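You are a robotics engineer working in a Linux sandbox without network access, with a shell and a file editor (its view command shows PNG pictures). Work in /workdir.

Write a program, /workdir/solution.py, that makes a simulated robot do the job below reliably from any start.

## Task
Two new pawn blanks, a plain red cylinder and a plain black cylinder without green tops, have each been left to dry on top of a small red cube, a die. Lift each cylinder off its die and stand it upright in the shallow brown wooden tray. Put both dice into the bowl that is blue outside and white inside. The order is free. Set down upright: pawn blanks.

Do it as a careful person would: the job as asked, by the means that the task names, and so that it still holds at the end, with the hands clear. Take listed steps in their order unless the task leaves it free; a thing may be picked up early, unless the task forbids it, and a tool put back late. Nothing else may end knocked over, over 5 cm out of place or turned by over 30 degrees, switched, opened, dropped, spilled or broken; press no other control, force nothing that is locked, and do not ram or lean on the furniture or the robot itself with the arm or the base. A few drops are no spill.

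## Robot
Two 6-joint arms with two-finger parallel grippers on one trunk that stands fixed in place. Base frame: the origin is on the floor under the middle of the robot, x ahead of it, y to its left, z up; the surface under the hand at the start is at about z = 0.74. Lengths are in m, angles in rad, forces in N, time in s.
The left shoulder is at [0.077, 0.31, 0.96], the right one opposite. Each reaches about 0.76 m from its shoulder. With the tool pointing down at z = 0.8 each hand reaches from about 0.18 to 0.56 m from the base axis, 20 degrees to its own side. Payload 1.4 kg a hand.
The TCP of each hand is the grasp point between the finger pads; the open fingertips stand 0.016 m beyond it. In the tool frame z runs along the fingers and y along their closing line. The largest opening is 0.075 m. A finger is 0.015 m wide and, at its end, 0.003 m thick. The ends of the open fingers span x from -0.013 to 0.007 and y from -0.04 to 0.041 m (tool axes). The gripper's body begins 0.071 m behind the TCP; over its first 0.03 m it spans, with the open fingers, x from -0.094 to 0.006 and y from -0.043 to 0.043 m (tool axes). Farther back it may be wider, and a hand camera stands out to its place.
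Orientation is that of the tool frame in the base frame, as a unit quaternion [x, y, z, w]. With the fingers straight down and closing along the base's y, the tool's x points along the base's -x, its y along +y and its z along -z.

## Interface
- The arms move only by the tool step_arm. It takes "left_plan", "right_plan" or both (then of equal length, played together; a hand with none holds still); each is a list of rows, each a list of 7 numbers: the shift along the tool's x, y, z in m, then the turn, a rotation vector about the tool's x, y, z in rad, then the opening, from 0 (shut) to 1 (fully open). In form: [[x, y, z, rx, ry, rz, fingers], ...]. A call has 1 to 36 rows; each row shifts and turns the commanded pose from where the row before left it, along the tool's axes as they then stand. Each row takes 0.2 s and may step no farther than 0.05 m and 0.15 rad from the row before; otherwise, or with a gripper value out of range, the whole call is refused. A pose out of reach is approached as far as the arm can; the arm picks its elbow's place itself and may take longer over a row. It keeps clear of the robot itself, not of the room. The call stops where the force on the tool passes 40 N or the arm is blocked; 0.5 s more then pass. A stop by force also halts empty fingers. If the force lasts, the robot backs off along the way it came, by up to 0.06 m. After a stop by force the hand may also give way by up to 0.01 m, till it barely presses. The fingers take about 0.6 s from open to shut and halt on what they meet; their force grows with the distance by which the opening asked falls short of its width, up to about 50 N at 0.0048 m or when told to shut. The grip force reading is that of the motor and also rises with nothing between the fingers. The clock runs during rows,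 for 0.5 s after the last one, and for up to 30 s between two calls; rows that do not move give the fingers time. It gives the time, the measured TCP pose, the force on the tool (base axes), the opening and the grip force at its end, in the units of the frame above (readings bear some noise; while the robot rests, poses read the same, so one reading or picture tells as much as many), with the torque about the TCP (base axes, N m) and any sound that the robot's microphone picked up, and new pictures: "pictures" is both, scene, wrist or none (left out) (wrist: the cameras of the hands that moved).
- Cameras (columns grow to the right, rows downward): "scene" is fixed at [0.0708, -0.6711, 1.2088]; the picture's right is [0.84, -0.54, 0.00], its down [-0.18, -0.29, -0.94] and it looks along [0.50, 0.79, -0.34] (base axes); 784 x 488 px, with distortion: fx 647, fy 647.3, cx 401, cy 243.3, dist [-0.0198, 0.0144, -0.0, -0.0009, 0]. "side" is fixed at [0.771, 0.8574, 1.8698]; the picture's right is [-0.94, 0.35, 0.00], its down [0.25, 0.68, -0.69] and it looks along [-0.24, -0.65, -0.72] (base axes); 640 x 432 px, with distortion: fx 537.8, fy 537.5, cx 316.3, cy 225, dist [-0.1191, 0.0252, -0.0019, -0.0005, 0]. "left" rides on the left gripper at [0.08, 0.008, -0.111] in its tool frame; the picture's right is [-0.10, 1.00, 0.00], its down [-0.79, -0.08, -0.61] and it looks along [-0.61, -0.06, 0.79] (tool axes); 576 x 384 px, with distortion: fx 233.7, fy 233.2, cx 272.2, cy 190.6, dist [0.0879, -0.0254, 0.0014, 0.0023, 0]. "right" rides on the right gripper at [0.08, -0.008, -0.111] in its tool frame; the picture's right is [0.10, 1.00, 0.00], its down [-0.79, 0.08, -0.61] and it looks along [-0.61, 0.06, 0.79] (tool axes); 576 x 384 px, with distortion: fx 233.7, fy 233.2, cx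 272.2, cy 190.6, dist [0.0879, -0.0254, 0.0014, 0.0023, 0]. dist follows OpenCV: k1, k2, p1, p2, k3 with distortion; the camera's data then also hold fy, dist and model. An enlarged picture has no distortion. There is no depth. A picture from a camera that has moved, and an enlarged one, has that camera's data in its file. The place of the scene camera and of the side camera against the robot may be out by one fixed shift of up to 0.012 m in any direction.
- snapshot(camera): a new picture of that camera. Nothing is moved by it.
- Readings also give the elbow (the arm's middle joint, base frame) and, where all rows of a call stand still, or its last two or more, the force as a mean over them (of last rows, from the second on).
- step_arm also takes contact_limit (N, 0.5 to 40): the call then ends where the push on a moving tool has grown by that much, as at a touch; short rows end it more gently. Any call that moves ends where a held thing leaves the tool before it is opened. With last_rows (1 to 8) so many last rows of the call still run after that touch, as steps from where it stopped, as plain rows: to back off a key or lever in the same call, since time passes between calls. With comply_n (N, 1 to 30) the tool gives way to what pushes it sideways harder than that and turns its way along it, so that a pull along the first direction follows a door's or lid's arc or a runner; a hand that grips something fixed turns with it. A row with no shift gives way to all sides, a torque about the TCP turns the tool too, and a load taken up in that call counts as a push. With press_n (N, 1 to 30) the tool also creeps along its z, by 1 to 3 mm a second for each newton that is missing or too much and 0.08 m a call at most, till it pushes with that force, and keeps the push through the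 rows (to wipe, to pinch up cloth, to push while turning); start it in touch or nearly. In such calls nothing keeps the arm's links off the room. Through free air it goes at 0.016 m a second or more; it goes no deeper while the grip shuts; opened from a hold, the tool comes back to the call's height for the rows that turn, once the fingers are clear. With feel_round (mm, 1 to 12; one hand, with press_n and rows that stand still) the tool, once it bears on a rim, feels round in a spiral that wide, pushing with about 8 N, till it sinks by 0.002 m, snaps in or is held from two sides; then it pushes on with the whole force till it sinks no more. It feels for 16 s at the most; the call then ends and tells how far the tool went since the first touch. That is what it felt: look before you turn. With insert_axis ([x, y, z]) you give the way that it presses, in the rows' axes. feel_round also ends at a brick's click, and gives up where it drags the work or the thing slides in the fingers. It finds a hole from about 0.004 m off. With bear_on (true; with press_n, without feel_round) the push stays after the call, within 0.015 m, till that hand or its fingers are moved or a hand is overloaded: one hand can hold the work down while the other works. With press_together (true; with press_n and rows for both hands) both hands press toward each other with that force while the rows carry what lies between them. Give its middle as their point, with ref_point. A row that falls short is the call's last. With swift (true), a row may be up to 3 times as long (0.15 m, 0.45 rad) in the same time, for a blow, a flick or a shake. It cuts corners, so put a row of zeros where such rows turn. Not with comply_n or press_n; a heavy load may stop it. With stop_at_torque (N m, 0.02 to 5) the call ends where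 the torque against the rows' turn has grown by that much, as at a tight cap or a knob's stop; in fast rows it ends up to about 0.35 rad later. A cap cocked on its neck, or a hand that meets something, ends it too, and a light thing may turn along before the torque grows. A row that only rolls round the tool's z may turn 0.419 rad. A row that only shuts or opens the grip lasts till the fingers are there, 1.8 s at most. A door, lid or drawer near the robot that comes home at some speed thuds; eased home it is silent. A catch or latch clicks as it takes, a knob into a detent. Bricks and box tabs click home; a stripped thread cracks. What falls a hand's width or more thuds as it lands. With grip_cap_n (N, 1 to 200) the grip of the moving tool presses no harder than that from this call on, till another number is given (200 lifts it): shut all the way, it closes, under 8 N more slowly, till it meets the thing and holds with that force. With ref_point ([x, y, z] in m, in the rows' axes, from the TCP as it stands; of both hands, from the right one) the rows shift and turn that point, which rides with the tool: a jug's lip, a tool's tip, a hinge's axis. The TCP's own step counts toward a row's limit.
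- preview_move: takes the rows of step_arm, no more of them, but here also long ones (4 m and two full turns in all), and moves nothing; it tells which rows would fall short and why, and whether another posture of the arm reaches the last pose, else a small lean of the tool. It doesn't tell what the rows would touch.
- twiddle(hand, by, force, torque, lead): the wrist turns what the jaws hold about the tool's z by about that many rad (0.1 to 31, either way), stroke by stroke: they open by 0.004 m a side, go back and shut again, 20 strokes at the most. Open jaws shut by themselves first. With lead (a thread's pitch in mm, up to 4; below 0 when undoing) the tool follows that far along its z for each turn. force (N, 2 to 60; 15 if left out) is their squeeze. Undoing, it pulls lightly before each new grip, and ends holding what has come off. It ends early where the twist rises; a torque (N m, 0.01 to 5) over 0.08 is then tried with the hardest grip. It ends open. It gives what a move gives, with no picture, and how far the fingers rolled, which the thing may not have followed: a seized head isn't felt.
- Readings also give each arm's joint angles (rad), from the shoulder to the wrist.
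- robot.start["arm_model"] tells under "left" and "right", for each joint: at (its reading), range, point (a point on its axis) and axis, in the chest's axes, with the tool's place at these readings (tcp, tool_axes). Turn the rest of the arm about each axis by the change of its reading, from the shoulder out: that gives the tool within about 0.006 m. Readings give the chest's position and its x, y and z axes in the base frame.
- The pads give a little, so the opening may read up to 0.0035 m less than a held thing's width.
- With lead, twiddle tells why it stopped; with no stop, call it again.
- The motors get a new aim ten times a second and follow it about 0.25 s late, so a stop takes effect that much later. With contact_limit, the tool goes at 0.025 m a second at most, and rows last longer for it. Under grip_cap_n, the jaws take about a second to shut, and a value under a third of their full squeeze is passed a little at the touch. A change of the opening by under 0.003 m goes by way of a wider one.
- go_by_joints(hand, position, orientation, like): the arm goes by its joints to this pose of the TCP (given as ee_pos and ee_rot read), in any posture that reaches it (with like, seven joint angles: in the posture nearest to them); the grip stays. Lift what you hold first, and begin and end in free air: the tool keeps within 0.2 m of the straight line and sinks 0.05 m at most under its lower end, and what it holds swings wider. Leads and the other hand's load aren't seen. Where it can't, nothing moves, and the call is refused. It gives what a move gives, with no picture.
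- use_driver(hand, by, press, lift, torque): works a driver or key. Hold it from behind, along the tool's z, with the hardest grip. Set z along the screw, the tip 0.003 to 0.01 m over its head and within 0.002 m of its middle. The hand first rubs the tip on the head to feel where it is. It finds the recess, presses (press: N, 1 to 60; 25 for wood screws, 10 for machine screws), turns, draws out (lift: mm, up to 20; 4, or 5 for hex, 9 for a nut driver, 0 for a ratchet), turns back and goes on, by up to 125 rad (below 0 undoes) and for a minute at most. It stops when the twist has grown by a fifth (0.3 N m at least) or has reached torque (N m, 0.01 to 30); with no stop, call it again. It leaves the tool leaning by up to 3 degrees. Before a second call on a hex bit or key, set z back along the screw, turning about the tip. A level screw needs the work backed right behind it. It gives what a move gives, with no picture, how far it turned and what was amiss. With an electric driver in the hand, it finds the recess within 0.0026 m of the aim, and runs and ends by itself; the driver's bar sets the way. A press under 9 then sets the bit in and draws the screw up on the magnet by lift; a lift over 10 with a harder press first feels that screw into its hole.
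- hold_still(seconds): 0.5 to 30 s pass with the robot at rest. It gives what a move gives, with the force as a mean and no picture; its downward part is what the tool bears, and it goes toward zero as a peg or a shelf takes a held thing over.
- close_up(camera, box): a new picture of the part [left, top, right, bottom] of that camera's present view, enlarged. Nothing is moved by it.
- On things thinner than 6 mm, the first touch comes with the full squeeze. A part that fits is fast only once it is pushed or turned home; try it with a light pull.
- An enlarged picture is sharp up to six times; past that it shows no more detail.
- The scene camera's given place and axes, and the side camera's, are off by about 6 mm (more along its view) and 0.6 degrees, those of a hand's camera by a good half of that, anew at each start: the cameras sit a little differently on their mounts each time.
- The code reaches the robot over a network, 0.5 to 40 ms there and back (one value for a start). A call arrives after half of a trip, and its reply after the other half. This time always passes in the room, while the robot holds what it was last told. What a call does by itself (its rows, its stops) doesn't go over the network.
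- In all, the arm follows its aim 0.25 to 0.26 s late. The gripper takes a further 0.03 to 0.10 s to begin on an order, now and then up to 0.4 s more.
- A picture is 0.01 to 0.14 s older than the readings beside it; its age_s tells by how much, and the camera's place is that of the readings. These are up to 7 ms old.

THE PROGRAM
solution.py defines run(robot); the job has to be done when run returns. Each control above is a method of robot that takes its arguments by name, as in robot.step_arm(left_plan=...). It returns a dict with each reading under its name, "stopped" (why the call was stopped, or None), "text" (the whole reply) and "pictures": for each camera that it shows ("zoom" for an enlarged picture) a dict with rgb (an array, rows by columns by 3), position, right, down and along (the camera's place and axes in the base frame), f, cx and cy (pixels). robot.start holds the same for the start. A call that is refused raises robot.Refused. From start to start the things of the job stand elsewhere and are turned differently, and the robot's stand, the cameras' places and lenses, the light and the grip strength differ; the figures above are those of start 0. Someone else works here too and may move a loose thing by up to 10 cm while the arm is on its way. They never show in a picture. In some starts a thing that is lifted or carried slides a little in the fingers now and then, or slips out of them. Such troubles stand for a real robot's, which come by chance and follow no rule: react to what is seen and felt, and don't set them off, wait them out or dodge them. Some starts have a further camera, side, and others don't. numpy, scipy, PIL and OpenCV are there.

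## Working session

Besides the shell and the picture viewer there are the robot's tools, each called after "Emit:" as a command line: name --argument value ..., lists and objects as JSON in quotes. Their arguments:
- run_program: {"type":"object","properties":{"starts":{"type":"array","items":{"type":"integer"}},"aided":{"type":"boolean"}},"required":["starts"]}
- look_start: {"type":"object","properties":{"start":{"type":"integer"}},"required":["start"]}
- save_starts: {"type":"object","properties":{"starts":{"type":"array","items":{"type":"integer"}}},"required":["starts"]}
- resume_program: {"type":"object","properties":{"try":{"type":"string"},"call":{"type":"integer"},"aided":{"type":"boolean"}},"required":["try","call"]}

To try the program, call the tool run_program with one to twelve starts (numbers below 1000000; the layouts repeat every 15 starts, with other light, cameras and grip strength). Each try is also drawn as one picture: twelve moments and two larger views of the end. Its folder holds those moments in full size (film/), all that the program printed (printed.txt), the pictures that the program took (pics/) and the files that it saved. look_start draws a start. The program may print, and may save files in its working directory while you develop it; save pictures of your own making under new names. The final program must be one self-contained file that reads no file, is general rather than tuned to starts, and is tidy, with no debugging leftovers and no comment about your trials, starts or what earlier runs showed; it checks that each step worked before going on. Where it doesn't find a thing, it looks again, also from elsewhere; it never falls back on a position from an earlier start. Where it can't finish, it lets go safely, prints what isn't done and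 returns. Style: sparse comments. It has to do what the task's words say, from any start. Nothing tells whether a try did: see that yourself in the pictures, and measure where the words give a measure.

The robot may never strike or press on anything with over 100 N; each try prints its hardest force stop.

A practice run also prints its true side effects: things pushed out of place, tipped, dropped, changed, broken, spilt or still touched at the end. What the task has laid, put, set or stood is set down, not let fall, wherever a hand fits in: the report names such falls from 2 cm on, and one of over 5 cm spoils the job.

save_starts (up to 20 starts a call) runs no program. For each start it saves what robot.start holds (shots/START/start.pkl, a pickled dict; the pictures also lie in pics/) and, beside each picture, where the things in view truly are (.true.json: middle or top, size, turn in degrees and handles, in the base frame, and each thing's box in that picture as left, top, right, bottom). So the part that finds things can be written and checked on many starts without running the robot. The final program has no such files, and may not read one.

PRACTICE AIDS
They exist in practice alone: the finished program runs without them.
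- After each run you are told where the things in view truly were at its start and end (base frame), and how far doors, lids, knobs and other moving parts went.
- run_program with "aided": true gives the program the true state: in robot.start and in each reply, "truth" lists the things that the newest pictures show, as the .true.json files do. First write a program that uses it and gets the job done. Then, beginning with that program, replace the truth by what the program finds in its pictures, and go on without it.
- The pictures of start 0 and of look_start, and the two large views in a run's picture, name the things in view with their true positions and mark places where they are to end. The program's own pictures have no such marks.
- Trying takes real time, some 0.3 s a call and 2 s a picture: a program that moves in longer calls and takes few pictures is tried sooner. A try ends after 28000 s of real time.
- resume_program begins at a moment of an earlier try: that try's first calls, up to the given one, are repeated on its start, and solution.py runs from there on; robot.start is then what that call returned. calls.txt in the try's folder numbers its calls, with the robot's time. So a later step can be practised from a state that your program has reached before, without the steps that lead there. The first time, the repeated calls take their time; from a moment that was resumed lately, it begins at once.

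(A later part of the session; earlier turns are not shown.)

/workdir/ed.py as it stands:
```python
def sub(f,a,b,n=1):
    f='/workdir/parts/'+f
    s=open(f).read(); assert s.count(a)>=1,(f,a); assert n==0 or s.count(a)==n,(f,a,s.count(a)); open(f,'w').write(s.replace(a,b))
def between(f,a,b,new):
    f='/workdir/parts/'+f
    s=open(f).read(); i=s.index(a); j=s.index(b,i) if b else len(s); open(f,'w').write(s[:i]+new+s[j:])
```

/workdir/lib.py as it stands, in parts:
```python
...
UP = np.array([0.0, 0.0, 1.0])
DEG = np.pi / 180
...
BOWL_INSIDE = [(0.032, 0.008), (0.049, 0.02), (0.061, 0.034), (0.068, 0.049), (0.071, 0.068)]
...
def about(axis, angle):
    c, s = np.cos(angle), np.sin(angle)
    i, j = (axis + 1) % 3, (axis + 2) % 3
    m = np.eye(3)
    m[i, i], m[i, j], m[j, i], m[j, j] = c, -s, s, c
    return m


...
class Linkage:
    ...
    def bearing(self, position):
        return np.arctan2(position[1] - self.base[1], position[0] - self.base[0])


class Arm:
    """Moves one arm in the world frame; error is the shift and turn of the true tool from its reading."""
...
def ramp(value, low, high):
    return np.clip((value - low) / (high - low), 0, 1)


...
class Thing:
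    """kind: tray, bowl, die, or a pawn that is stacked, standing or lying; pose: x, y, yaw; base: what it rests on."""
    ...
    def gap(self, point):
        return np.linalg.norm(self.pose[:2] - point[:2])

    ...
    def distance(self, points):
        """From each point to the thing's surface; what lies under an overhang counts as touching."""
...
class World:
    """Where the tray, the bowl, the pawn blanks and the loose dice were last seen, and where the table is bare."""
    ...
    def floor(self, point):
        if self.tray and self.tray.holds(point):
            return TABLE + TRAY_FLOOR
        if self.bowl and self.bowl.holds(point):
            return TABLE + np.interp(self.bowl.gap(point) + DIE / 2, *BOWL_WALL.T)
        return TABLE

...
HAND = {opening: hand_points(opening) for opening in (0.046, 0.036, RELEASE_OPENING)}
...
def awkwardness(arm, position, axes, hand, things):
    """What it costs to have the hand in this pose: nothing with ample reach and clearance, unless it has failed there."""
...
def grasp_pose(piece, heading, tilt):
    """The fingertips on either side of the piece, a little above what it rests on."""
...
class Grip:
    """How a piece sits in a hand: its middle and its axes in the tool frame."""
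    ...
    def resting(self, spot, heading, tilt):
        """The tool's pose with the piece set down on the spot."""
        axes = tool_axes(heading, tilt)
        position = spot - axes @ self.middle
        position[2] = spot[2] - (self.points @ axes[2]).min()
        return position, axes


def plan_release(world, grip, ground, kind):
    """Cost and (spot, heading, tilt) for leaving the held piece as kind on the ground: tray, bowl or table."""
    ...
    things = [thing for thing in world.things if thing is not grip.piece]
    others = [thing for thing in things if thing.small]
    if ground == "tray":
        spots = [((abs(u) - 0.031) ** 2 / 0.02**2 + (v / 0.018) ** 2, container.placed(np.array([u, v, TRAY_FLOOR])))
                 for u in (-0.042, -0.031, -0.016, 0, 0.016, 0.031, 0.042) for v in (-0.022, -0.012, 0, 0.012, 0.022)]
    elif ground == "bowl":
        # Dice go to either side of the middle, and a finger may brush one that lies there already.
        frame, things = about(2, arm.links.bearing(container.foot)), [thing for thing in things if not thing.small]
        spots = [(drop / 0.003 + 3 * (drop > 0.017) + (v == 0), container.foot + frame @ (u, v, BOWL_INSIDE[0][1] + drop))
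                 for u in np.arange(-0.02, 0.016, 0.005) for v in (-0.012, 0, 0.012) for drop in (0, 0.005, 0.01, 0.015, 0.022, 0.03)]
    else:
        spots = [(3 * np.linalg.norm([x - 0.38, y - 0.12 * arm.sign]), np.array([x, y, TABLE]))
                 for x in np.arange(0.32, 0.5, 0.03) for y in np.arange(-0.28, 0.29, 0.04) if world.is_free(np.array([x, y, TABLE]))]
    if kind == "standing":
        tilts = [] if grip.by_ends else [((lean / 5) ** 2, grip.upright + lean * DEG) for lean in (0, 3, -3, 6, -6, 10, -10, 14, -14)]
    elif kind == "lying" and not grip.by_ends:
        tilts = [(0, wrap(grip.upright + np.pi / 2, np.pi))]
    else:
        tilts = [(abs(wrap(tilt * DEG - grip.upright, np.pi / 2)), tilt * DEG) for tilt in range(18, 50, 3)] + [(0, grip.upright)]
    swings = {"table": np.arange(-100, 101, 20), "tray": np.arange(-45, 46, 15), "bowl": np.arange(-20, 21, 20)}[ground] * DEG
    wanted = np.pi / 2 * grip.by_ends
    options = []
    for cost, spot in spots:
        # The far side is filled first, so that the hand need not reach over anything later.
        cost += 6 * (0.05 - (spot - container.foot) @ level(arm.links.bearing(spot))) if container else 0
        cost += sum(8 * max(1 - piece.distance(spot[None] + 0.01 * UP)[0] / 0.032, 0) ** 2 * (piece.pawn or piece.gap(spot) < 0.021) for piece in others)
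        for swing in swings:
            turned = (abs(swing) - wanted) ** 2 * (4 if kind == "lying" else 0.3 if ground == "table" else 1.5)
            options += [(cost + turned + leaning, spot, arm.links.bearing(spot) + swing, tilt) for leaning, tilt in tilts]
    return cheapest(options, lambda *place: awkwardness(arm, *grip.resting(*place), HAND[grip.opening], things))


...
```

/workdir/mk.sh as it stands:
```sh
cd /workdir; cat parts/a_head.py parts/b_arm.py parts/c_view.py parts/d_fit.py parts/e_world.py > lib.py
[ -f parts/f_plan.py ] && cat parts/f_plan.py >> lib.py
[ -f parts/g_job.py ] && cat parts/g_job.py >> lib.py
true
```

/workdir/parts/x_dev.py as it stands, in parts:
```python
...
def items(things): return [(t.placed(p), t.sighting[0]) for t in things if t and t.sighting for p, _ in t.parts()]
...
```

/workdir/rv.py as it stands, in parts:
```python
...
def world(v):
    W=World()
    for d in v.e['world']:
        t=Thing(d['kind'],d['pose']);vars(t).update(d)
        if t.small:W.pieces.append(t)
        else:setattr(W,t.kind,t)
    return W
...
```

View /workdir/runs/025_start114/film.png

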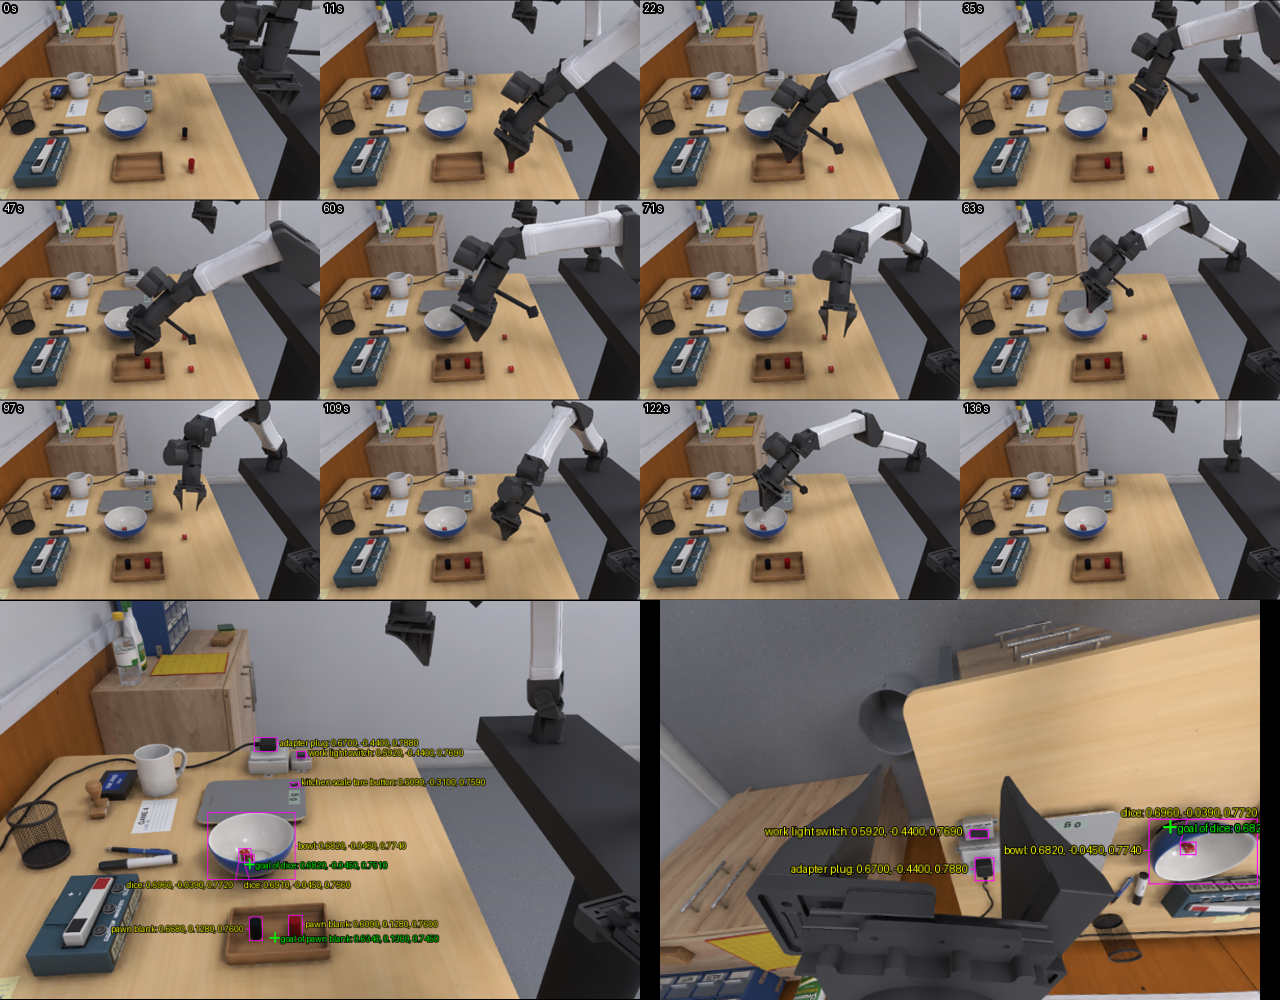

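```bash
cd /workdir && cmp lib.py solution.py && echo same; ls runs/025_start114/pics | tail -24; cat t2.py; cat rv.py; ls parts; cat parts/x_dev.py
```

```text
same
120_right.json
120_right.png
121_zoom.json
121_zoom.png
124_right.json
124_right.png
125_zoom.json
125_zoom.png
134_right.json
134_right.png
136_right.json
136_right.png
140_right.json
140_right.png
147_right.json
147_right.png
148_zoom.json
148_zoom.png
152_left.json
152_left.png
153_zoom.json
153_zoom.png
154_zoom.json
154_zoom.png
import sys
from rv import *
ims=[]
for a in sys.argv[1:]:
    r,n=a.split(':');r=glob.glob(f'runs/*{r}')[-1];im=cv2.resize(view(r,int(n)).raw,(432,288));cv2.putText(im,a,(4,20),0,.7,(0,255,255),2);ims.append(im)
grid(ims,4)
import pickle,glob,numpy as np,cv2,sys
from lib import *
from types import SimpleNamespace as NS
from PIL import Image
_c={}
def entries(run):
    if run not in _c:_c[run]={e['n']:e for e in pickle.load(open(f'{run}/views.pkl','rb'))}
    return _c[run]
def view(run,n):
    e=entries(run)[n];pic=dict(e['cam']);f=[sorted((x for x in glob.glob(f'{run}/pics/*.png') if '/000_' not in x),key=lambda x:int(x.split('/')[-1].split('_')[0]))[list(entries(run)).index(n)]]
    pic['rgb']=np.array(Image.open(f[0]).convert('RGB'))
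    v=View(e['name'],pic,e['arm'] and NS(**e['arm']),e['whole'] and view(run,e['whole']));v.raw=pic['rgb'];v.e=e
    return v
def world(v):
    W=World()
    for d in v.e['world']:
        t=Thing(d['kind'],d['pose']);vars(t).update(d)
        if t.small:W.pieces.append(t)
        else:setattr(W,t.kind,t)
    return W
def draw(v,things,im=None):
    im=v.raw.copy() if im is None else im
    for t in things:
        for p,_ in t.parts():
            _,px,_=outline(v,p,t.placed(p),t.sighting[0],100)
            for u in px:
                if v.inside(u): im[int(u[1]+.5),int(u[0]+.5)]=(0,255,0)
    return im
def show(t):
    return "-" if not t else f"{t.kind}{'-' + t.colour[0] if t.pawn else ''}({t.pose[0]*1e3:.0f},{t.pose[1]*1e3:.0f},{t.pose[2]/DEG:.0f})q{t.quality:.2f}"
def grid(ims,n=3,f='v/a.png'):
    ims=list(ims)
    while len(ims)%n:ims.append(ims[0]*0)
    Image.fromarray(np.vstack([np.hstack(ims[i:i+n]) for i in range(0,len(ims),n)])).save(f)
if __name__=='__main__':
    ims=[]
    for a in sys.argv[2:]:
        im=cv2.resize(view(sys.argv[1],int(a)).raw,(576,384));cv2.putText(im,a,(4,20),0,.7,(0,255,255),2);ims.append(im)
    grid(ims)
a_head.py
b_arm.py
c_view.py
d_fit.py
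e_world.py
f_plan.py
g_job.py
x_aided1.py
x_dev.py
x_exp.py
x_fault.py
x_fault2.py
x_probe.py


# ---- development hooks ----
import pickle, time, copy
np.set_printoptions(precision=1, suppress=True, linewidth=200, floatmode="fixed")
OUTSIDE = False
LOGF = open("dev.txt", "w")
VIEWS, SHOTS, STATE = [], [], dict(t=0.0, n=0, truth={})
def log(*a):
    print(f"{STATE['n']:3d} {STATE['t']:5.1f}", *a, file=LOGF); LOGF.flush()
def show(t):
    return "-" if not t else f"{t.kind}{'-' + t.colour[0] if t.pawn else ''}({t.pose[0]*1e3:.0f},{t.pose[1]*1e3:.0f},{t.pose[2]/DEG:.0f})q{t.quality:.2f}"
class Spy:
    def __init__(s, robot):
        s.r, s.start, s.Refused = robot, robot.start, robot.Refused
    def __getattr__(s, name):
        def call(**k):
            try: o = getattr(s.r, name)(**k)
            except s.Refused as e: log("REFUSED", name, e); raise
            STATE["n"] += 1; STATE["t"] = o.get("t", STATE["t"]) or STATE["t"]
            if o.get("truth"): STATE["truth"] = o["truth"]
            if "out of reach" in o.get("text", ""): log("OUT OF REACH", [l for l in o["text"].split("\n") if "out of reach" in l])
            if o.get("stopped"): log("STOPPED", o["stopped"], o["text"][:300].replace("\n", " "))
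            if name == "step_arm":
                STATE["last"] = o
                if "ound" in o["text"] or "hud" in o["text"]: log("SOUND", [l for l in o["text"].split("\n") if "ound" in l or "hud" in l])
            return o
        return call
_vinit = View.__init__
def vinit(s, name, picture, arm=None, whole=None):
    _vinit(s, name, picture, arm, whole); s.n = STATE["n"]; s.raw = picture["rgb"]
    J = STATE.get("job")
    VIEWS.append(dict(n=s.n, name=name, cam={k: v for k, v in picture.items() if k != "rgb"}, whole=whole and whole.n, truth=STATE["truth"],
                      arm=arm and {k: copy.deepcopy(getattr(arm, k)) for k in ("reading", "width", "mount", "error", "covariance", "side")},
                      world=J and [dict(vars(t)) for t in J.world.things],
                      grip=J and J.grip and dict(middle=J.grip.middle, axes=J.grip.axes, kind=J.grip.piece.kind, colour=J.grip.piece.colour)))
View.__init__ = vinit
def overlay(view, items, tag):
    im = view.raw.copy()
    for pts, err in items:
        _, px, _ = outline(view, pts, pts, err, 70)
        for u in px:
            if view.inside(u): cv2.circle(im, (int(u[0] + .5), int(u[1] + .5)), 1, (0, 255, 0), -1)
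    im = cv2.resize(im, (384, 256), interpolation=cv2.INTER_AREA)
    cv2.putText(im, f"{view.n} {tag}", (4, 14), 0, .5, (0, 255, 255), 1); SHOTS.append(im)
def items(things): return [(t.placed(p), t.sighting[0]) for t in things if t and t.sighting for p, _ in t.parts()]
def hook(cls, name):
    def deco(f):
        old = getattr(cls, name)
        setattr(cls, name, lambda s, *a, **k: f(old, s, *a, **k))
    return deco
def err(a): return f"d{a.error[:3]*1e3} w{a.error[3:]/DEG}"
@hook(Job, "__init__")
def _(old, s, robot): old(s, robot); STATE["job"] = s
@hook(View, "calibrate")
def _(old, s): old(s); log("mount", s.arm.side, s.arm.calibrated, s.arm.mount * 1e3)
@hook(Job, "scan")
def _(old, s, view, *a):
    r = old(s, view, *a); log("scan", view.n, view.name, *map(show, r), err(view)); overlay(view, items(r), "scan"); return r
@hook(Job, "examine")
def _(old, s, whole, thing):
    v, f = old(s, whole, thing); log(" examine", v.n, show(thing), "->", *map(show, f)); overlay(v, items(f), "examine"); return v, f
@hook(Job, "closer")
def _(old, s, *a):
    STATE["zoom"] = old(s, *a); return STATE["zoom"]
@hook(World, "judge")
def _(old, s, view, thing):
    r = old(s, view, thing); STATE.setdefault("judged", []).append(r); return r
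@hook(Job, "refine")
def _(old, s, piece, *a):
    rel = piece.foot - s.arm.pose[0]; STATE["judged"] = []
    r = old(s, piece, *a); v = STATE["zoom"]
    log(" refine", v.n, r, show(piece), f"q{STATE['judged'][0].quality:.2f}/{len(STATE['judged'])}", "change", (piece.foot - s.arm.pose[0] - rel) * 1e3, err(s.arm))
    overlay(v, [(piece.placed(p), v.error) for p, _ in piece.parts()], "refine"); return r
@hook(Job, "check_grip")
def _(old, s, whole):
    g = s.grip; m, u = g.middle, g.upright; STATE["fits"] = []
    old(s, whole)
    if not g.piece.pawn: return
    v = STATE["zoom"]; r = max(STATE["fits"])
    own = v.masks["reddish" if g.piece.colour == "red" else "black"]; here = v.from_tool(g.middle)
    true = [np.array(t["centre"]) for t in (STATE["truth"]["things"] if isinstance(STATE["truth"], dict) and STATE["truth"] else STATE["truth"]) if t["name"] == ("pawn blank" if g.piece.pawn else "dice") and "centre" in t]
    if true: log("  TRUE-EST", (min(true, key=lambda c: np.linalg.norm(c - here)) - here) * 1e3, err(s.arm))
    log(" in hand", v.n, f"fill {share(own, v.silhouette(v.from_tool(g.points)) & ~v.hand):.2f} met {r:.2f}/{len(STATE['fits'])} w {s.arm.width*1e3:.1f} middle", g.middle * 1e3, "change", (g.middle - m) * 1e3, f"upright {g.upright/DEG:.1f} change {(g.upright-u)/DEG:.1f}")
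    overlay(v, [(v.from_tool(g.points), v.error)], "hand"); return r
@hook(Arm, "move")
def _(old, s, *poses, **k):
    try: old(s, *poses, **k)
    finally: log("    move", s.side[0], len(poses), "to", poses[-1][0] * 1e3, np.array(attitude(poses[-1][1])) / DEG, "off", (s.pose[0] - poses[-1][0]) * 1e3, "F", np.array(STATE["last"][s.side + "_wrist_force"]))
@hook(Arm, "fingers")
def _(old, s, *o):
    p = s.pose[0]; old(s, *o); log("    fingers", o[-1], f"w {s.width*1e3:.1f}", "moved", (s.pose[0] - p) * 1e3)
@hook(Arm, "anchor")
def _(old, s):
    p, t = s.reading[0], STATE["t"]; old(s); log("    anchor moved", (s.reading[0] - p) * 1e3, f"{STATE['t']-t:.1f}s")
@hook(Arm, "touch_down")
def _(old, s, *a):
    p = s.pose[0]; old(s, *a); log("    press moved", (s.pose[0] - p) * 1e3, "F", np.array(STATE["last"][s.side + "_wrist_force"]))
@hook(Job, "lower")
def _(old, J, place):
    position = J.grip.resting(*place)[0]; s = J.arm
    old(J, place); log(" touch", "rel. expected", (s.pose[0] - position) * 1e3, err(s))
    for cam in ("scene", "side") if OUTSIDE else ():
        if cam in s.robot.start["pictures"]:
            v = View.__new__(View); _vinit(v, cam, s.robot.start["pictures"][cam]); c = v.pixels(s.pose[0] + [-0.03, 0, 0.04])[0]
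            h = np.array([1.5, 1]) * 0.09 * v.scale(s.pose[0]); c = np.clip(c, h, v.size - h)
            im = s.robot.close_up(camera=cam, box=[int(x) for x in (*(c - h), *(c + h))])["pictures"]["zoom"]["rgb"]
            VIEWS.append(dict(n=STATE["n"])); cv2.imwrite(f"out{STATE['n']}.png", im[..., ::-1])
@hook(Setback, "__init__")
def _(old, s, *a): old(s, *a); log("SETBACK", *a)
_fit = fit
def fit(*a):
    r = _fit(*a); STATE.setdefault("fits", []).append(r[2]); return r
@hook(World, "count_dice")
def _(old, s, view):
    r = old(s, view); red = cv2.morphologyEx(view.masks["reddish"].astype(np.uint8), cv2.MORPH_CLOSE, disc(0.002 * view.scale(s.bowl.foot))) > 0
    red &= ~grown(~s.bowl_mouth(view), 0.003 * view.scale(s.bowl.foot))
    one = np.mean([view.silhouette(Thing("die", [*(r[0] if r else s.bowl).pose[:2], y * DEG], base=TABLE + .008).points()).sum() for y in (0, 30, 60)])
    log(" count", view.n, len(r), f"{red.sum() / one:.2f}")
    if r: overlay(view, [(r[0].points(), view.error)], f"count {len(r)}")
    return r
_pg, _pd, _run = plan_grasp, plan_delivery, run
def plan_grasp(world, arms, piece):
    t = time.time(); STATE["quiet"] = True; c, p = _pg(world, arms, piece); STATE["quiet"] = False
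    log("GRASP", show(piece), f"{c:.1f}", p and (p[0].side, round(p[1] / DEG), round(p[2] / DEG), p[3]), f"{time.time()-t:.1f}s"); return c, p
def plan_delivery(world, grip, **k):
    t = time.time(); r = _pd(world, grip, **k)
    if not STATE.get("quiet"): log("DELIVER", f"{r[0]:.1f}", r[1], r[2], r[3] and (r[3][0] * 1e3, round(r[3][1] / DEG), round(r[3][2] / DEG)), f"{time.time()-t:.1f}s")
    return r
def run(robot):
    try: _run(Spy(robot))
    finally:
        log("END"); pickle.dump(VIEWS, open("views.pkl", "wb"))
        while len(SHOTS) % 20: SHOTS.append(SHOTS[0] * 0)
        for k in range(0, len(SHOTS), 20):
            cv2.imwrite(f"dev{k//20}.png", np.vstack([np.hstack(SHOTS[i:i + 5]) for i in range(k, k + 20, 5)])[..., ::-1])
```

```bash
cd /workdir && cp solution.py final_v1.py && cp -r parts parts_old5 && ls shots | head -80 | tr '\n' ' '; echo; cat > t_bowl.py <<'EOF'
import pickle, numpy as np, sys, glob
from types import SimpleNamespace as NS
from lib import *
st = pickle.load(open('shots/9/start.pkl','rb'))
robot = NS(start=st)
arms = [Arm(robot, s) for s in ('left','right')]
for name,(bx,by) in dict(L9=(0.682,-0.045), L12=(0.658,-0.094), L6=(0.649,-0.081)).items():
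    W = World(); W.bowl = Thing('bowl',[bx,by,0]); 
    for arm in arms[1:]:
        print(name, arm.side, 'dist', np.linalg.norm((W.bowl.foot-arm.links.base)[:2]))
        for gt in (30,):
            die = Thing('die',[0.48,0,0])
            grip = Grip(arm, die, *grasp_pose(die, 0.0, gt*DEG))
            frame = about(2, arm.links.bearing(W.bowl.foot))
            for drop in (0,0.005,0.01,0.015,0.022,0.03):
                print(' drop', drop)
                for v in (-0.012,-0.008,0,0.008,0.012):
                    row=[]
                    for u in np.arange(-0.02,0.026,0.005):
                        spot = W.bowl.foot + frame @ (u,v,0.008+drop)
                        best=min((awkwardness(arm,*grip.resting(spot, arm.links.bearing(spot)+s*DEG, t*DEG), HAND[grip.opening], [W.bowl]) + 1.5*(s*DEG)**2,t,s) for s in (-20,-10,0,10,20) for t in range(18,56,3))
                        row.append('    --    ' if best[0]==np.inf else f'{best[0]:4.1f}/{best[1]}/{best[2]//10:2d}')
                    if any('--' not in r for r in row): print(f'  v {v*1e3:4.0f}', *row)
    if len(sys.argv)<2: break
EOF
python3 t_bowl.py
```

```text
0 1 10 11 12 13 14 15 16 17 18 19 2 20 21 22 23 24 25 26 27 28 29 3 30 31 32 33 34 35 36 37 38 39 4 5 6 7 8 9 
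L9 right dist 0.6722963780952566
 drop 0
  v  -12     --     21.3/42/ 1 18.2/45/-2 20.3/45/ 0 19.0/45/-1 17.2/48/-2 16.5/51/-1 17.0/48/ 0 13.7/51/-1 14.7/54/-1
  v   -8 21.4/39/ 0 20.7/42/ 0 20.9/42/-1 18.8/48/-2 17.7/48/ 2 17.0/48/-1 16.3/51/ 0 13.1/48/ 0 10.5/51/-1 10.3/51/ 0
  v    0 17.9/39/ 0 19.1/45/ 1 16.2/45/ 0 19.0/45/ 0 16.8/45/ 0 16.4/48/ 0 12.1/48/ 0  9.5/48/ 0  7.6/51/ 0  5.0/51/ 0
  v    8 21.4/39/ 0 20.7/42/ 0 20.9/42/ 1 18.8/48/ 2 17.7/48/-2 17.0/48/ 1 16.3/51/ 0 13.1/48/ 0 10.5/51/ 1 10.3/51/ 0
  v   12     --     21.3/42/-1 18.2/45/ 2 20.3/45/ 0 19.0/45/ 1 17.2/48/ 2 16.5/51/ 1 17.0/48/ 0 13.7/51/ 1 14.7/54/ 1
 drop 0.005
  v  -12 18.6/42/-2 16.7/42/-1 16.4/45/-1 18.2/48/-1 16.9/48/-2 16.6/48/-1 16.1/51/ 0 10.1/51/-2  9.3/51/-1  9.6/51/ 0
  v   -8 17.0/39/ 0 16.7/42/ 1 16.0/48/ 0 16.5/45/ 0 16.9/48/ 2 16.0/51/ 1 15.4/51/-2  9.5/51/-2  7.9/51/-1  7.7/54/-1
  v    0 17.0/39/ 0 16.0/48/ 0 16.2/45/ 0 16.0/48/ 0 16.0/51/ 0 16.1/48/ 0 10.5/48/ 0  5.4/48/ 0  5.9/51/ 0  3.3/51/ 0
  v    8 17.0/39/ 0 16.7/42/-1 16.0/48/ 0 16.5/45/ 0 16.9/48/-2 16.0/51/-1 15.4/51/ 2  9.5/51/ 2  7.9/51/ 1  7.7/54/ 1
  v   12 18.6/42/ 2 16.7/42/ 1 16.4/45/ 1 18.2/48/ 1 16.9/48/ 2 16.6/48/ 1 16.1/51/ 0 10.1/51/ 2  9.3/51/ 1  9.6/51/ 0
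 drop 0.01
  v  -12 16.3/42/ 0 16.1/45/-1 16.2/45/ 0 16.0/48/-1 16.0/51/-1 13.3/48/-2 12.3/48/-1  8.6/51/-2  6.6/54/-2  6.0/54/-1
  v   -8 16.3/42/ 0 16.5/51/-1 16.0/48/ 0 16.0/51/ 0 14.1/45/ 0 12.7/48/-1  9.6/48/-1  7.1/51/-2  4.8/51/-1  4.5/54/-1
  v    0 16.3/42/ 0 16.0/48/ 0 16.0/51/ 0 13.8/45/ 0 10.8/45/ 0 10.9/48/ 0  6.3/48/ 0  3.9/48/ 0  3.1/51/ 0  1.9/51/ 0
  v    8 16.3/42/ 0 16.5/51/ 1 16.0/48/ 0 16.0/51/ 0 14.1/45/ 0 12.7/48/ 1  9.6/48/ 1  7.1/51/ 2  4.8/51/ 1  4.5/54/ 1
  v   12 16.3/42/ 0 16.1/45/-1 16.2/45/ 0 16.0/48/ 1 16.0/51/ 1 13.3/48/ 2 12.3/48/ 1  8.6/51/ 2  6.6/54/ 2  6.0/54/ 1
 drop 0.015
  v  -12 16.0/45/-1 16.0/45/ 0 16.0/48/-1 15.4/45/-1 12.4/45/-1  9.5/48/-2  7.5/48/-1  4.8/51/-2  3.8/51/-1  3.6/54/-1
  v   -8 16.0/51/ 0 16.0/51/ 0 15.6/42/ 0 15.3/45/ 0 10.6/45/-1  8.2/48/-2  5.4/48/-1  4.1/51/-2  2.9/51/-1  2.3/54/-1
  v    0 16.0/45/ 0 15.3/42/ 0 10.3/42/ 0 10.3/45/ 0  6.1/45/ 0  5.8/48/ 0  3.3/48/ 0  3.3/51/ 0  1.9/51/ 0  1.3/51/ 0
  v    8 16.0/51/ 0 16.0/51/ 0 15.6/42/ 0 15.3/45/ 0 10.6/45/ 1  8.2/48/ 2  5.4/48/ 1  4.1/51/ 2  2.9/51/ 1  2.3/54/ 1
  v   12 16.0/45/ 1 16.0/45/ 0 16.0/48/ 1 15.4/45/ 1 12.4/45/ 1  9.5/48/ 2  7.5/48/ 1  4.8/51/ 2  3.8/51/ 1  3.6/54/ 1
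 drop 0.022
  v  -12 12.7/42/ 1 12.6/42/ 0  9.3/42/ 0  8.2/45/-1  5.3/45/-1  5.0/48/-1  3.3/48/-1  2.1/51/-2  1.6/51/-1  1.3/54/-1
  v   -8 12.3/42/ 0 10.0/42/ 1  6.8/42/ 0  6.2/45/-1  3.9/45/-1  3.8/48/-1  2.3/48/-1  1.7/51/-2  1.2/51/-1  0.9/54/-1
  v    0 10.0/42/ 0  6.2/42/ 0  3.8/42/ 0  3.5/45/ 0  2.2/45/ 0  2.1/48/ 0  1.2/48/ 0  0.9/51/ 0  0.8/51/ 0  0.6/54/ 0
  v    8 12.3/42/ 0 10.0/42/-1  6.8/42/ 0  6.2/45/ 1  3.9/45/ 1  3.8/48/ 1  2.3/48/ 1  1.7/51/ 2  1.2/51/ 1  0.9/54/ 1
  v   12 12.7/42/-1 12.6/42/ 0  9.3/42/ 0  8.2/45/ 1  5.3/45/ 1  5.0/48/ 1  3.3/48/ 1  2.1/51/ 2  1.6/51/ 1  1.3/54/ 1
 drop 0.03
  v  -12  6.1/42/ 2  4.7/42/ 0  3.1/42/ 0  2.4/45/-1  1.6/45/-1  1.3/48/-1  1.0/51/-1  0.8/51/-1  0.5/54/-1  0.6/54/-1
  v   -8  4.6/42/ 2  3.2/42/ 1  2.2/42/ 0  1.7/45/ 0  1.3/48/-1  0.9/48/-1  0.7/51/-1  0.5/54/-1  0.4/54/-1  0.5/54/ 0
  v    0  2.9/42/ 0  1.7/42/ 0  1.1/45/ 0  0.8/45/ 0  0.5/48/ 0  0.4/51/ 0  0.2/51/ 0  0.1/54/ 0  0.1/54/ 0  0.4/54/ 0
  v    8  4.6/42/-2  3.2/42/-1  2.2/42/ 0  1.7/45/ 0  1.3/48/ 1  0.9/48/ 1  0.7/51/ 1  0.5/54/ 1  0.4/54/ 1  0.5/54/ 0
  v   12  6.1/42/-2  4.7/42/ 0  3.1/42/ 0  2.4/45/ 1  1.6/45/ 1  1.3/48/ 1  1.0/51/ 1  0.8/51/ 1  0.5/54/ 1  0.6/54/ 1
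```

```bash
cd /workdir && for d in $(ls -d runs/*_start{9,24,39,54,69,84} 2>/dev/null); do [ -f $d/dev.txt ] && echo $d && grep -E "DELIVER.*bowl|count" $d/dev.txt | cut -c1-130; done | tail -70
```

```text
runs/007_start9
 99 100.6 DELIVER 16.5 bowl die (array([684.0, -46.2, 764.0]), 22, 46) 0.1s
102 103.4 DELIVER 14.6 bowl die (array([688.0, -34.1, 764.0]), 23, 46) 0.1s
109 108.7 DELIVER 14.6 bowl die (array([688.0, -34.1, 764.0]), 23, 46) 0.1s
112 110.1 DELIVER 14.2 bowl die (array([687.1, -32.6, 764.0]), 23, 46) 0.1s
124 122.9  count 124 0 0.38
142 137.4 DELIVER 17.8 bowl die (array([688.4, -40.1, 778.0]), 22, 46) 0.1s
145 140.0 DELIVER 16.9 bowl die (array([696.7, -50.0, 778.0]), 21, 46) 0.1s
157 152.1  count 157 0 0.86
162 155.6  count 162 0 0.69
164 158.4  count 164 0 0.00
167 161.2  count 167 0 0.52
170 163.4  count 170 0 0.88
177 170.7  count 177 0 0.48
185 181.3  count 185 0 0.87
runs/008_start24
115 104.9 DELIVER 8.1 bowl die (array([687.6, -34.7, 756.0]), 23, 46) 0.1s
118 108.0 DELIVER 6.7 bowl die (array([698.7, -37.3, 748.0]), 22, 49) 0.1s
125 111.4 DELIVER 6.7 bowl die (array([698.7, -37.3, 748.0]), 22, 49) 0.1s
128 112.7 DELIVER 5.4 bowl die (array([698.7, -36.5, 748.0]), 22, 47) 0.1s
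148 128.1  count 148 1 0.80
164 140.8 DELIVER 15.8 bowl die (array([691.6, -37.8, 764.0]), 23, 46) 0.1s
167 143.3 DELIVER 15.8 bowl die (array([692.2, -38.8, 764.0]), 22, 46) 0.1s
183 156.0  count 183 2 1.21
runs/014_start54
 87  75.8 DELIVER 8.0 bowl die (array([688.2, -32.6, 753.0]), 23, 48) 0.3s
 90  79.1 DELIVER 8.0 bowl die (array([693.7, -39.3, 763.0]), 22, 48) 0.4s
101  89.4  count 101 1 0.79
117 103.0 DELIVER 13.5 bowl die (array([693.7, -36.7, 763.0]), 23, 48) 0.4s
120 106.5 DELIVER 13.6 bowl die (array([694.9, -39.2, 763.0]), 22, 48) 0.4s
131 117.0  count 131 2 1.42
runs/020_start69
 65  58.8  count 65 0 0.00
 68  61.6  count 68 0 0.00
 76  71.4  count 76 0 0.00
 79  74.2  count 79 0 0.00
 81  77.2  count 81 0 0.00
 90  91.1  count 90 0 0.00
102 108.8  count 102 0 0.00
104 111.9  count 104 0 0.00
113 125.9  count 113 0 0.00
127 147.1  count 127 0 0.00
136 161.2  count 136 0 0.00
149 181.9  count 149 0 0.00
154 187.7  count 154 0 0.00
163 201.8  count 163 0 0.00
232 285.9 DELIVER 9.6 bowl die (array([680.8, -32.6, 763.0]), 23, 48) 0.2s
240 295.6  count 240 1 0.56
256 309.3 DELIVER 12.5 bowl die (array([693.3, -33.0, 763.0]), 23, 48) 0.3s
258 312.0 DELIVER 12.4 bowl die (array([694.9, -36.1, 763.0]), 23, 48) 0.3s
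268 323.2  count 268 2 1.29
runs/021_start69
120 120.7 DELIVER 8.2 bowl die (array([688.8, -32.4, 763.0]), 23, 48) 0.3s
122 124.0 DELIVER 8.4 bowl die (array([694.4, -36.7, 763.0]), 23, 48) 0.3s
132 133.2  count 132 1 0.79
149 147.5 DELIVER 8.8 bowl die (array([685.1, -40.4, 763.0]), 23, 45) 0.3s
151 150.2 DELIVER 8.8 bowl die (array([686.0, -41.2, 763.0]), 22, 45) 0.3s
161 160.5  count 161 2 1.45
runs/023_start84
132 122.1 DELIVER 1.7 bowl die (array([ 655.2, -117.0,  748.0]), 17, 33) 0.1s
134 125.3 DELIVER 8.3 bowl die (array([696.5, -34.9, 763.0]), 23, 48) 0.3s
136 127.4 DELIVER 8.3 bowl die (array([695.9, -35.7, 763.0]), 23, 48) 0.3s
146 137.7  count 146 1 0.80
160 149.8 DELIVER 10.3 bowl die (array([656.5, -21.5, 763.0]), 25, 42) 0.3s
162 152.5 DELIVER 12.7 bowl die (array([682.7, -28.1, 763.0]), 24, 48) 0.3s
172 164.0  count 172 0 0.84
```

```bash
cd /workdir && cp lib.py lib_v1.py && python3 - <<'EOF'
from ed import *
sub('f_plan.py','''        spots = [(drop / 0.003 + 3 * (drop > 0.017) + (v == 0), container.foot + frame @ (u, v, BOWL_INSIDE[0][1] + drop))
                 for u in np.arange(-0.02, 0.016, 0.005) for v''','''        spots = [(drop / 0.003 + 6 * (drop > 0.017) + (v == 0) * (1 + drop / 0.004), container.foot + frame @ (u, v, BOWL_INSIDE[0][1] + drop))
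                 for u in np.arange(-0.02, 0.021, 0.005) for v''')
sub('f_plan.py','''        cost += sum(8 * max(1 - piece.distance(spot[None] + 0.01 * UP)[0] / 0.032, 0) ** 2 * (piece.pawn or piece.gap(spot) < 0.021) for piece in others)''',
'''        below = np.array([[*spot[:2], world.floor(spot) + 0.01]])
        cost += sum(8 * max(1 - piece.distance(below)[0] / 0.032, 0) ** 2 * (piece.pawn or piece.gap(spot) < 0.021) for piece in others)''')
sub('f_plan.py','for tilt in range(18, 50, 3)] + [(0, grip.upright)]','for tilt in range(18, 53, 3)] + [(0, grip.upright)]')
EOF
sh mk.sh; cat > t_bowl2.py <<'EOF'
import pickle, numpy as np, json, glob, importlib, time
from types import SimpleNamespace as NS
rng=np.random.default_rng(0)
B={0:(.623,-.167),1:(.51,-.065),2:(.606,-.121),3:(.576,-.149),4:(.646,-.115),5:(.58,-.059),6:(.649,-.081),7:(.6,-.134),8:(.577,-.123),9:(.682,-.045),10:(.537,-.003),11:(.495,-.142),12:(.658,-.094),13:(.612,-.059),14:(.562,-.158)}
for k,(bx,by) in B.items():
  for mod in ('lib_v1','lib'):
    L=importlib.import_module(mod); DEG=L.DEG
    st = pickle.load(open(f'shots/{k}/start.pkl','rb')); arm=L.Arm(NS(start=st),'right')
    W=L.World(); W.bowl=L.Thing('bowl',[bx,by,0]); frame=L.about(2,arm.links.bearing(W.bowl.foot)); out=[]
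    for i in range(2):
        die=L.Thing('die',[0.48,0,0]); grip=L.Grip(arm,die,*L.grasp_pose(die,0.0,30*DEG))
        t=time.time(); c,(spot,h,tilt)=L.plan_release(W,grip,'bowl','die')
        p,a=grip.resting(spot,h,tilt); gap=W.bowl.distance(p+L.HAND[grip.opening]@a.T).min()
        u,v,z=(spot-W.bowl.foot)@frame*1e3
        out.append(f'u{u:4.0f} v{v:4.0f} drop{z-8:3.0f} tilt{tilt/DEG:3.0f} swing{(h-arm.links.bearing(spot))/DEG:4.0f} gap{gap*1e3:5.1f} c{c:5.1f} {time.time()-t:.1f}s')
        W.pieces.append(L.Thing('die',[*spot[:2],0],base=L.TABLE+.008))
    print(f'{k:2d} {mod:7s}',' | '.join(out))
EOF
python3 t_bowl2.py
```

```text
 0 lib_v1  u  10 v  -0 drop  0 tilt 30 swing   0 gap 16.6 c  1.3 0.1s | u -15 v  -0 drop  0 tilt 21 swing   0 gap 10.9 c  3.4 0.1s
 0 lib     u  10 v  -0 drop  0 tilt 30 swing   0 gap 16.6 c  1.3 0.1s | u -15 v  -0 drop  0 tilt 21 swing   0 gap 10.9 c  3.4 0.1s
 1 lib_v1  u  10 v  -0 drop  0 tilt 30 swing   0 gap 16.6 c  1.3 0.1s | u -15 v  -0 drop  0 tilt 18 swing   0 gap 13.6 c  2.1 0.1s
 1 lib     u  10 v  -0 drop  0 tilt 30 swing   0 gap 16.6 c  1.3 0.2s | u -15 v  -0 drop  0 tilt 18 swing   0 gap 13.6 c  2.1 0.1s
 2 lib_v1  u  10 v   0 drop  0 tilt 30 swing   0 gap 16.6 c  1.3 0.1s | u -15 v  -0 drop  0 tilt 18 swing   0 gap 13.6 c  3.0 0.1s
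 2 lib     u  10 v   0 drop  0 tilt 30 swing   0 gap 16.6 c  1.3 0.2s | u -15 v  -0 drop  0 tilt 18 swing   0 gap 13.6 c  3.0 0.1s
 3 lib_v1  u  10 v   0 drop  0 tilt 30 swing   0 gap 16.6 c  1.3 0.2s | u -15 v  -0 drop  0 tilt 18 swing   0 gap 13.6 c  2.1 0.1s
 3 lib     u  10 v   0 drop  0 tilt 30 swing   0 gap 16.6 c  1.3 0.2s | u -15 v  -0 drop  0 tilt 18 swing   0 gap 13.6 c  2.1 0.1s
 4 lib_v1  u  15 v  -0 drop  0 tilt 39 swing   0 gap 13.6 c  1.9 0.2s | u -10 v  -0 drop 10 tilt 30 swing   0 gap 10.8 c  6.7 0.3s
 4 lib     u  15 v  -0 drop  0 tilt 39 swing   0 gap 13.6 c  1.9 0.2s | u -10 v  -0 drop  0 tilt 30 swing   0 gap  5.7 c  7.6 0.3s
 5 lib_v1  u  10 v  -0 drop  0 tilt 30 swing   0 gap 16.6 c  1.3 0.1s | u -15 v   0 drop  0 tilt 18 swing   0 gap 13.6 c  2.9 0.1s
 5 lib     u  10 v  -0 drop  0 tilt 30 swing   0 gap 16.6 c  1.3 0.2s | u -15 v   0 drop  0 tilt 18 swing   0 gap 13.6 c  2.9 0.2s
 6 lib_v1  u  15 v  -0 drop  0 tilt 39 swing   0 gap 13.6 c  2.3 0.2s | u -10 v  -0 drop 15 tilt 33 swing   0 gap 11.3 c  8.3 0.3s
 6 lib     u  15 v  -0 drop  0 tilt 39 swing   0 gap 13.6 c  2.3 0.2s | u  -5 v  12 drop 15 tilt 33 swing   0 gap  8.0 c  9.6 0.4s
 7 lib_v1  u  10 v   0 drop  0 tilt 30 swing   0 gap 16.6 c  1.3 0.1s | u -15 v  -0 drop  0 tilt 18 swing   0 gap 13.6 c  2.5 0.1s
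 7 lib     u  10 v   0 drop  0 tilt 30 swing   0 gap 16.6 c  1.3 0.2s | u -15 v  -0 drop  0 tilt 18 swing   0 gap 13.6 c  2.5 0.1s
 8 lib_v1  u  10 v   0 drop  0 tilt 30 swing   0 gap 16.6 c  1.3 0.1s | u -15 v   0 drop  0 tilt 18 swing   0 gap 13.6 c  2.1 0.1s
 8 lib     u  10 v   0 drop  0 tilt 30 swing   0 gap 16.6 c  1.3 0.2s | u -15 v   0 drop  0 tilt 18 swing   0 gap 13.6 c  2.1 0.1s
 9 lib_v1  u  15 v   0 drop  5 tilt 48 swing   0 gap  7.0 c  8.6 0.3s | u  10 v   0 drop 15 tilt 48 swing   0 gap  9.1 c 14.0 0.4s
 9 lib     u  20 v   0 drop  0 tilt 51 swing   0 gap  5.0 c  9.1 0.4s | u  15 v -12 drop 15 tilt 51 swing -20 gap  7.8 c 17.1 0.4s
10 lib_v1  u  10 v   0 drop  0 tilt 30 swing   0 gap 16.6 c  1.3 0.1s | u -15 v   0 drop  0 tilt 18 swing   0 gap 13.6 c  2.3 0.1s
10 lib     u  10 v   0 drop  0 tilt 30 swing   0 gap 16.6 c  1.3 0.2s | u -15 v   0 drop  0 tilt 18 swing   0 gap 13.6 c  2.3 0.1s
11 lib_v1  u  10 v  -0 drop  0 tilt 30 swing   0 gap 16.6 c  1.3 0.1s | u -15 v  -0 drop  0 tilt 18 swing   0 gap 13.6 c  2.1 0.1s
11 lib     u  10 v  -0 drop  0 tilt 30 swing   0 gap 16.6 c  1.3 0.2s | u -15 v  -0 drop  0 tilt 18 swing   0 gap 13.6 c  2.1 0.1s
12 lib_v1  u  15 v  -0 drop  0 tilt 39 swing   0 gap 13.6 c  2.6 0.2s | u -10 v   0 drop 15 tilt 33 swing   0 gap 11.3 c  8.5 0.3s
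12 lib     u  15 v  -0 drop  0 tilt 39 swing   0 gap 13.6 c  2.6 0.3s | u  -5 v -12 drop 15 tilt 36 swing -20 gap  7.3 c 10.4 0.4s
13 lib_v1  u  10 v  -0 drop  0 tilt 33 swing   0 gap 16.6 c  1.4 0.1s | u -15 v   0 drop  5 tilt 24 swing   0 gap 10.6 c  5.8 0.2s
13 lib     u  10 v  -0 drop  0 tilt 33 swing   0 gap 16.6 c  1.4 0.1s | u -15 v   0 drop  0 tilt 24 swing   0 gap  7.9 c  6.0 0.2s
14 lib_v1  u  10 v   0 drop  0 tilt 30 swing   0 gap 16.6 c  1.3 0.1s | u -15 v   0 drop  0 tilt 18 swing   0 gap 13.6 c  2.1 0.1s
14 lib     u  10 v   0 drop  0 tilt 30 swing   0 gap 16.6 c  1.3 0.2s | u -15 v   0 drop  0 tilt 18 swing   0 gap 13.6 c  2.1 0.1s
```

```bash
cd /workdir && python3 - <<'EOF'
from ed import *
sub('f_plan.py','''        spots = [(drop / 0.003 + 6 * (drop > 0.017) + (v == 0) * (1 + drop / 0.004), container.foot + frame @ (u, v, BOWL_INSIDE[0][1] + drop))
''','''        # Near the end of its reach the hand only gets to the far side, where they have to lie abreast.
        abreast = 1 + 8 * ramp(container.gap(arm.links.base), 0.645, 0.665)
        spots = [(drop / 0.003 + 6 * (drop > 0.017) + abreast * (v == 0), container.foot + frame @ (u, v, BOWL_INSIDE[0][1] + drop))
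''')
EOF
sh mk.sh; python3 t_bowl2.py | awk '$1==4||$1==6||$1==9||$1==12||$1==13||$1==0'; diff lib_v1.py lib.py
```

```text
 0 lib_v1  u  10 v  -0 drop  0 tilt 30 swing   0 gap 16.6 c  1.3 0.1s | u -15 v  -0 drop  0 tilt 21 swing   0 gap 10.9 c  3.4 0.1s
 0 lib     u  10 v  -0 drop  0 tilt 30 swing   0 gap 16.6 c  1.3 0.2s | u -15 v  -0 drop  0 tilt 21 swing   0 gap 10.9 c  3.4 0.1s
 4 lib_v1  u  15 v  -0 drop  0 tilt 39 swing   0 gap 13.6 c  1.9 0.1s | u -10 v  -0 drop 10 tilt 30 swing   0 gap 10.8 c  6.7 0.3s
 4 lib     u  15 v  -0 drop  0 tilt 39 swing   0 gap 13.6 c  1.9 0.2s | u -10 v  -0 drop 10 tilt 30 swing   0 gap 10.8 c  6.7 0.3s
 6 lib_v1  u  15 v  -0 drop  0 tilt 39 swing   0 gap 13.6 c  2.3 0.2s | u -10 v  -0 drop 15 tilt 33 swing   0 gap 11.3 c  8.3 0.3s
 6 lib     u  15 v  -0 drop  0 tilt 39 swing   0 gap 13.6 c  2.3 0.2s | u -10 v  -0 drop 15 tilt 33 swing   0 gap 11.3 c  8.3 0.4s
 9 lib_v1  u  15 v   0 drop  5 tilt 48 swing   0 gap  7.0 c  8.6 0.3s | u  10 v   0 drop 15 tilt 48 swing   0 gap  9.1 c 14.0 0.4s
 9 lib     u  15 v -12 drop 15 tilt 51 swing -20 gap  7.8 c 10.3 0.3s | u  15 v  12 drop 15 tilt 51 swing  20 gap  7.8 c 10.3 0.2s
12 lib_v1  u  15 v  -0 drop  0 tilt 39 swing   0 gap 13.6 c  2.6 0.2s | u -10 v   0 drop 15 tilt 33 swing   0 gap 11.3 c  8.5 0.3s
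12 lib     u  15 v  -0 drop  0 tilt 39 swing   0 gap 13.6 c  2.6 0.3s | u -10 v   0 drop 15 tilt 33 swing   0 gap 11.3 c  8.5 0.4s
13 lib_v1  u  10 v  -0 drop  0 tilt 33 swing   0 gap 16.6 c  1.4 0.1s | u -15 v   0 drop  5 tilt 24 swing   0 gap 10.6 c  5.8 0.2s
13 lib     u  10 v  -0 drop  0 tilt 33 swing   0 gap 16.6 c  1.4 0.1s | u -15 v   0 drop  5 tilt 24 swing   0 gap 10.6 c  5.8 0.2s
961,962c961,964
<         spots = [(drop / 0.003 + 3 * (drop > 0.017) + (v == 0), container.foot + frame @ (u, v, BOWL_INSIDE[0][1] + drop))
<                  for u in np.arange(-0.02, 0.016, 0.005) for v in (-0.012, 0, 0.012) for drop in (0, 0.005, 0.01, 0.015, 0.022, 0.03)]
---
>         # Near the end of its reach the hand only gets to the far side, where they have to lie abreast.
>         abreast = 1 + 8 * ramp(container.gap(arm.links.base), 0.645, 0.665)
>         spots = [(drop / 0.003 + 6 * (drop > 0.017) + abreast * (v == 0), container.foot + frame @ (u, v, BOWL_INSIDE[0][1] + drop))
>                  for u in np.arange(-0.02, 0.021, 0.005) for v in (-0.012, 0, 0.012) for drop in (0, 0.005, 0.01, 0.015, 0.022, 0.03)]
971c973
<         tilts = [(abs(wrap(tilt * DEG - grip.upright, np.pi / 2)), tilt * DEG) for tilt in range(18, 50, 3)] + [(0, grip.upright)]
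---
>         tilts = [(abs(wrap(tilt * DEG - grip.upright, np.pi / 2)), tilt * DEG) for tilt in range(18, 53, 3)] + [(0, grip.upright)]
978c980,981
<         cost += sum(8 * max(1 - piece.distance(spot[None] + 0.01 * UP)[0] / 0.032, 0) ** 2 * (piece.pawn or piece.gap(spot) < 0.021) for piece in others)
---
>         below = np.array([[*spot[:2], world.floor(spot) + 0.01]])
>         cost += sum(8 * max(1 - piece.distance(below)[0] / 0.032, 0) ** 2 * (piece.pawn or piece.gap(spot) < 0.021) for piece in others)
```

```bash
cd /workdir && cp lib.py solution.py && python3 -c "import solution; print([s%15 for s in (129,144,159,174,189,204,126,132)])"
```

```text
[9, 9, 9, 9, 9, 9, 6, 12]
```

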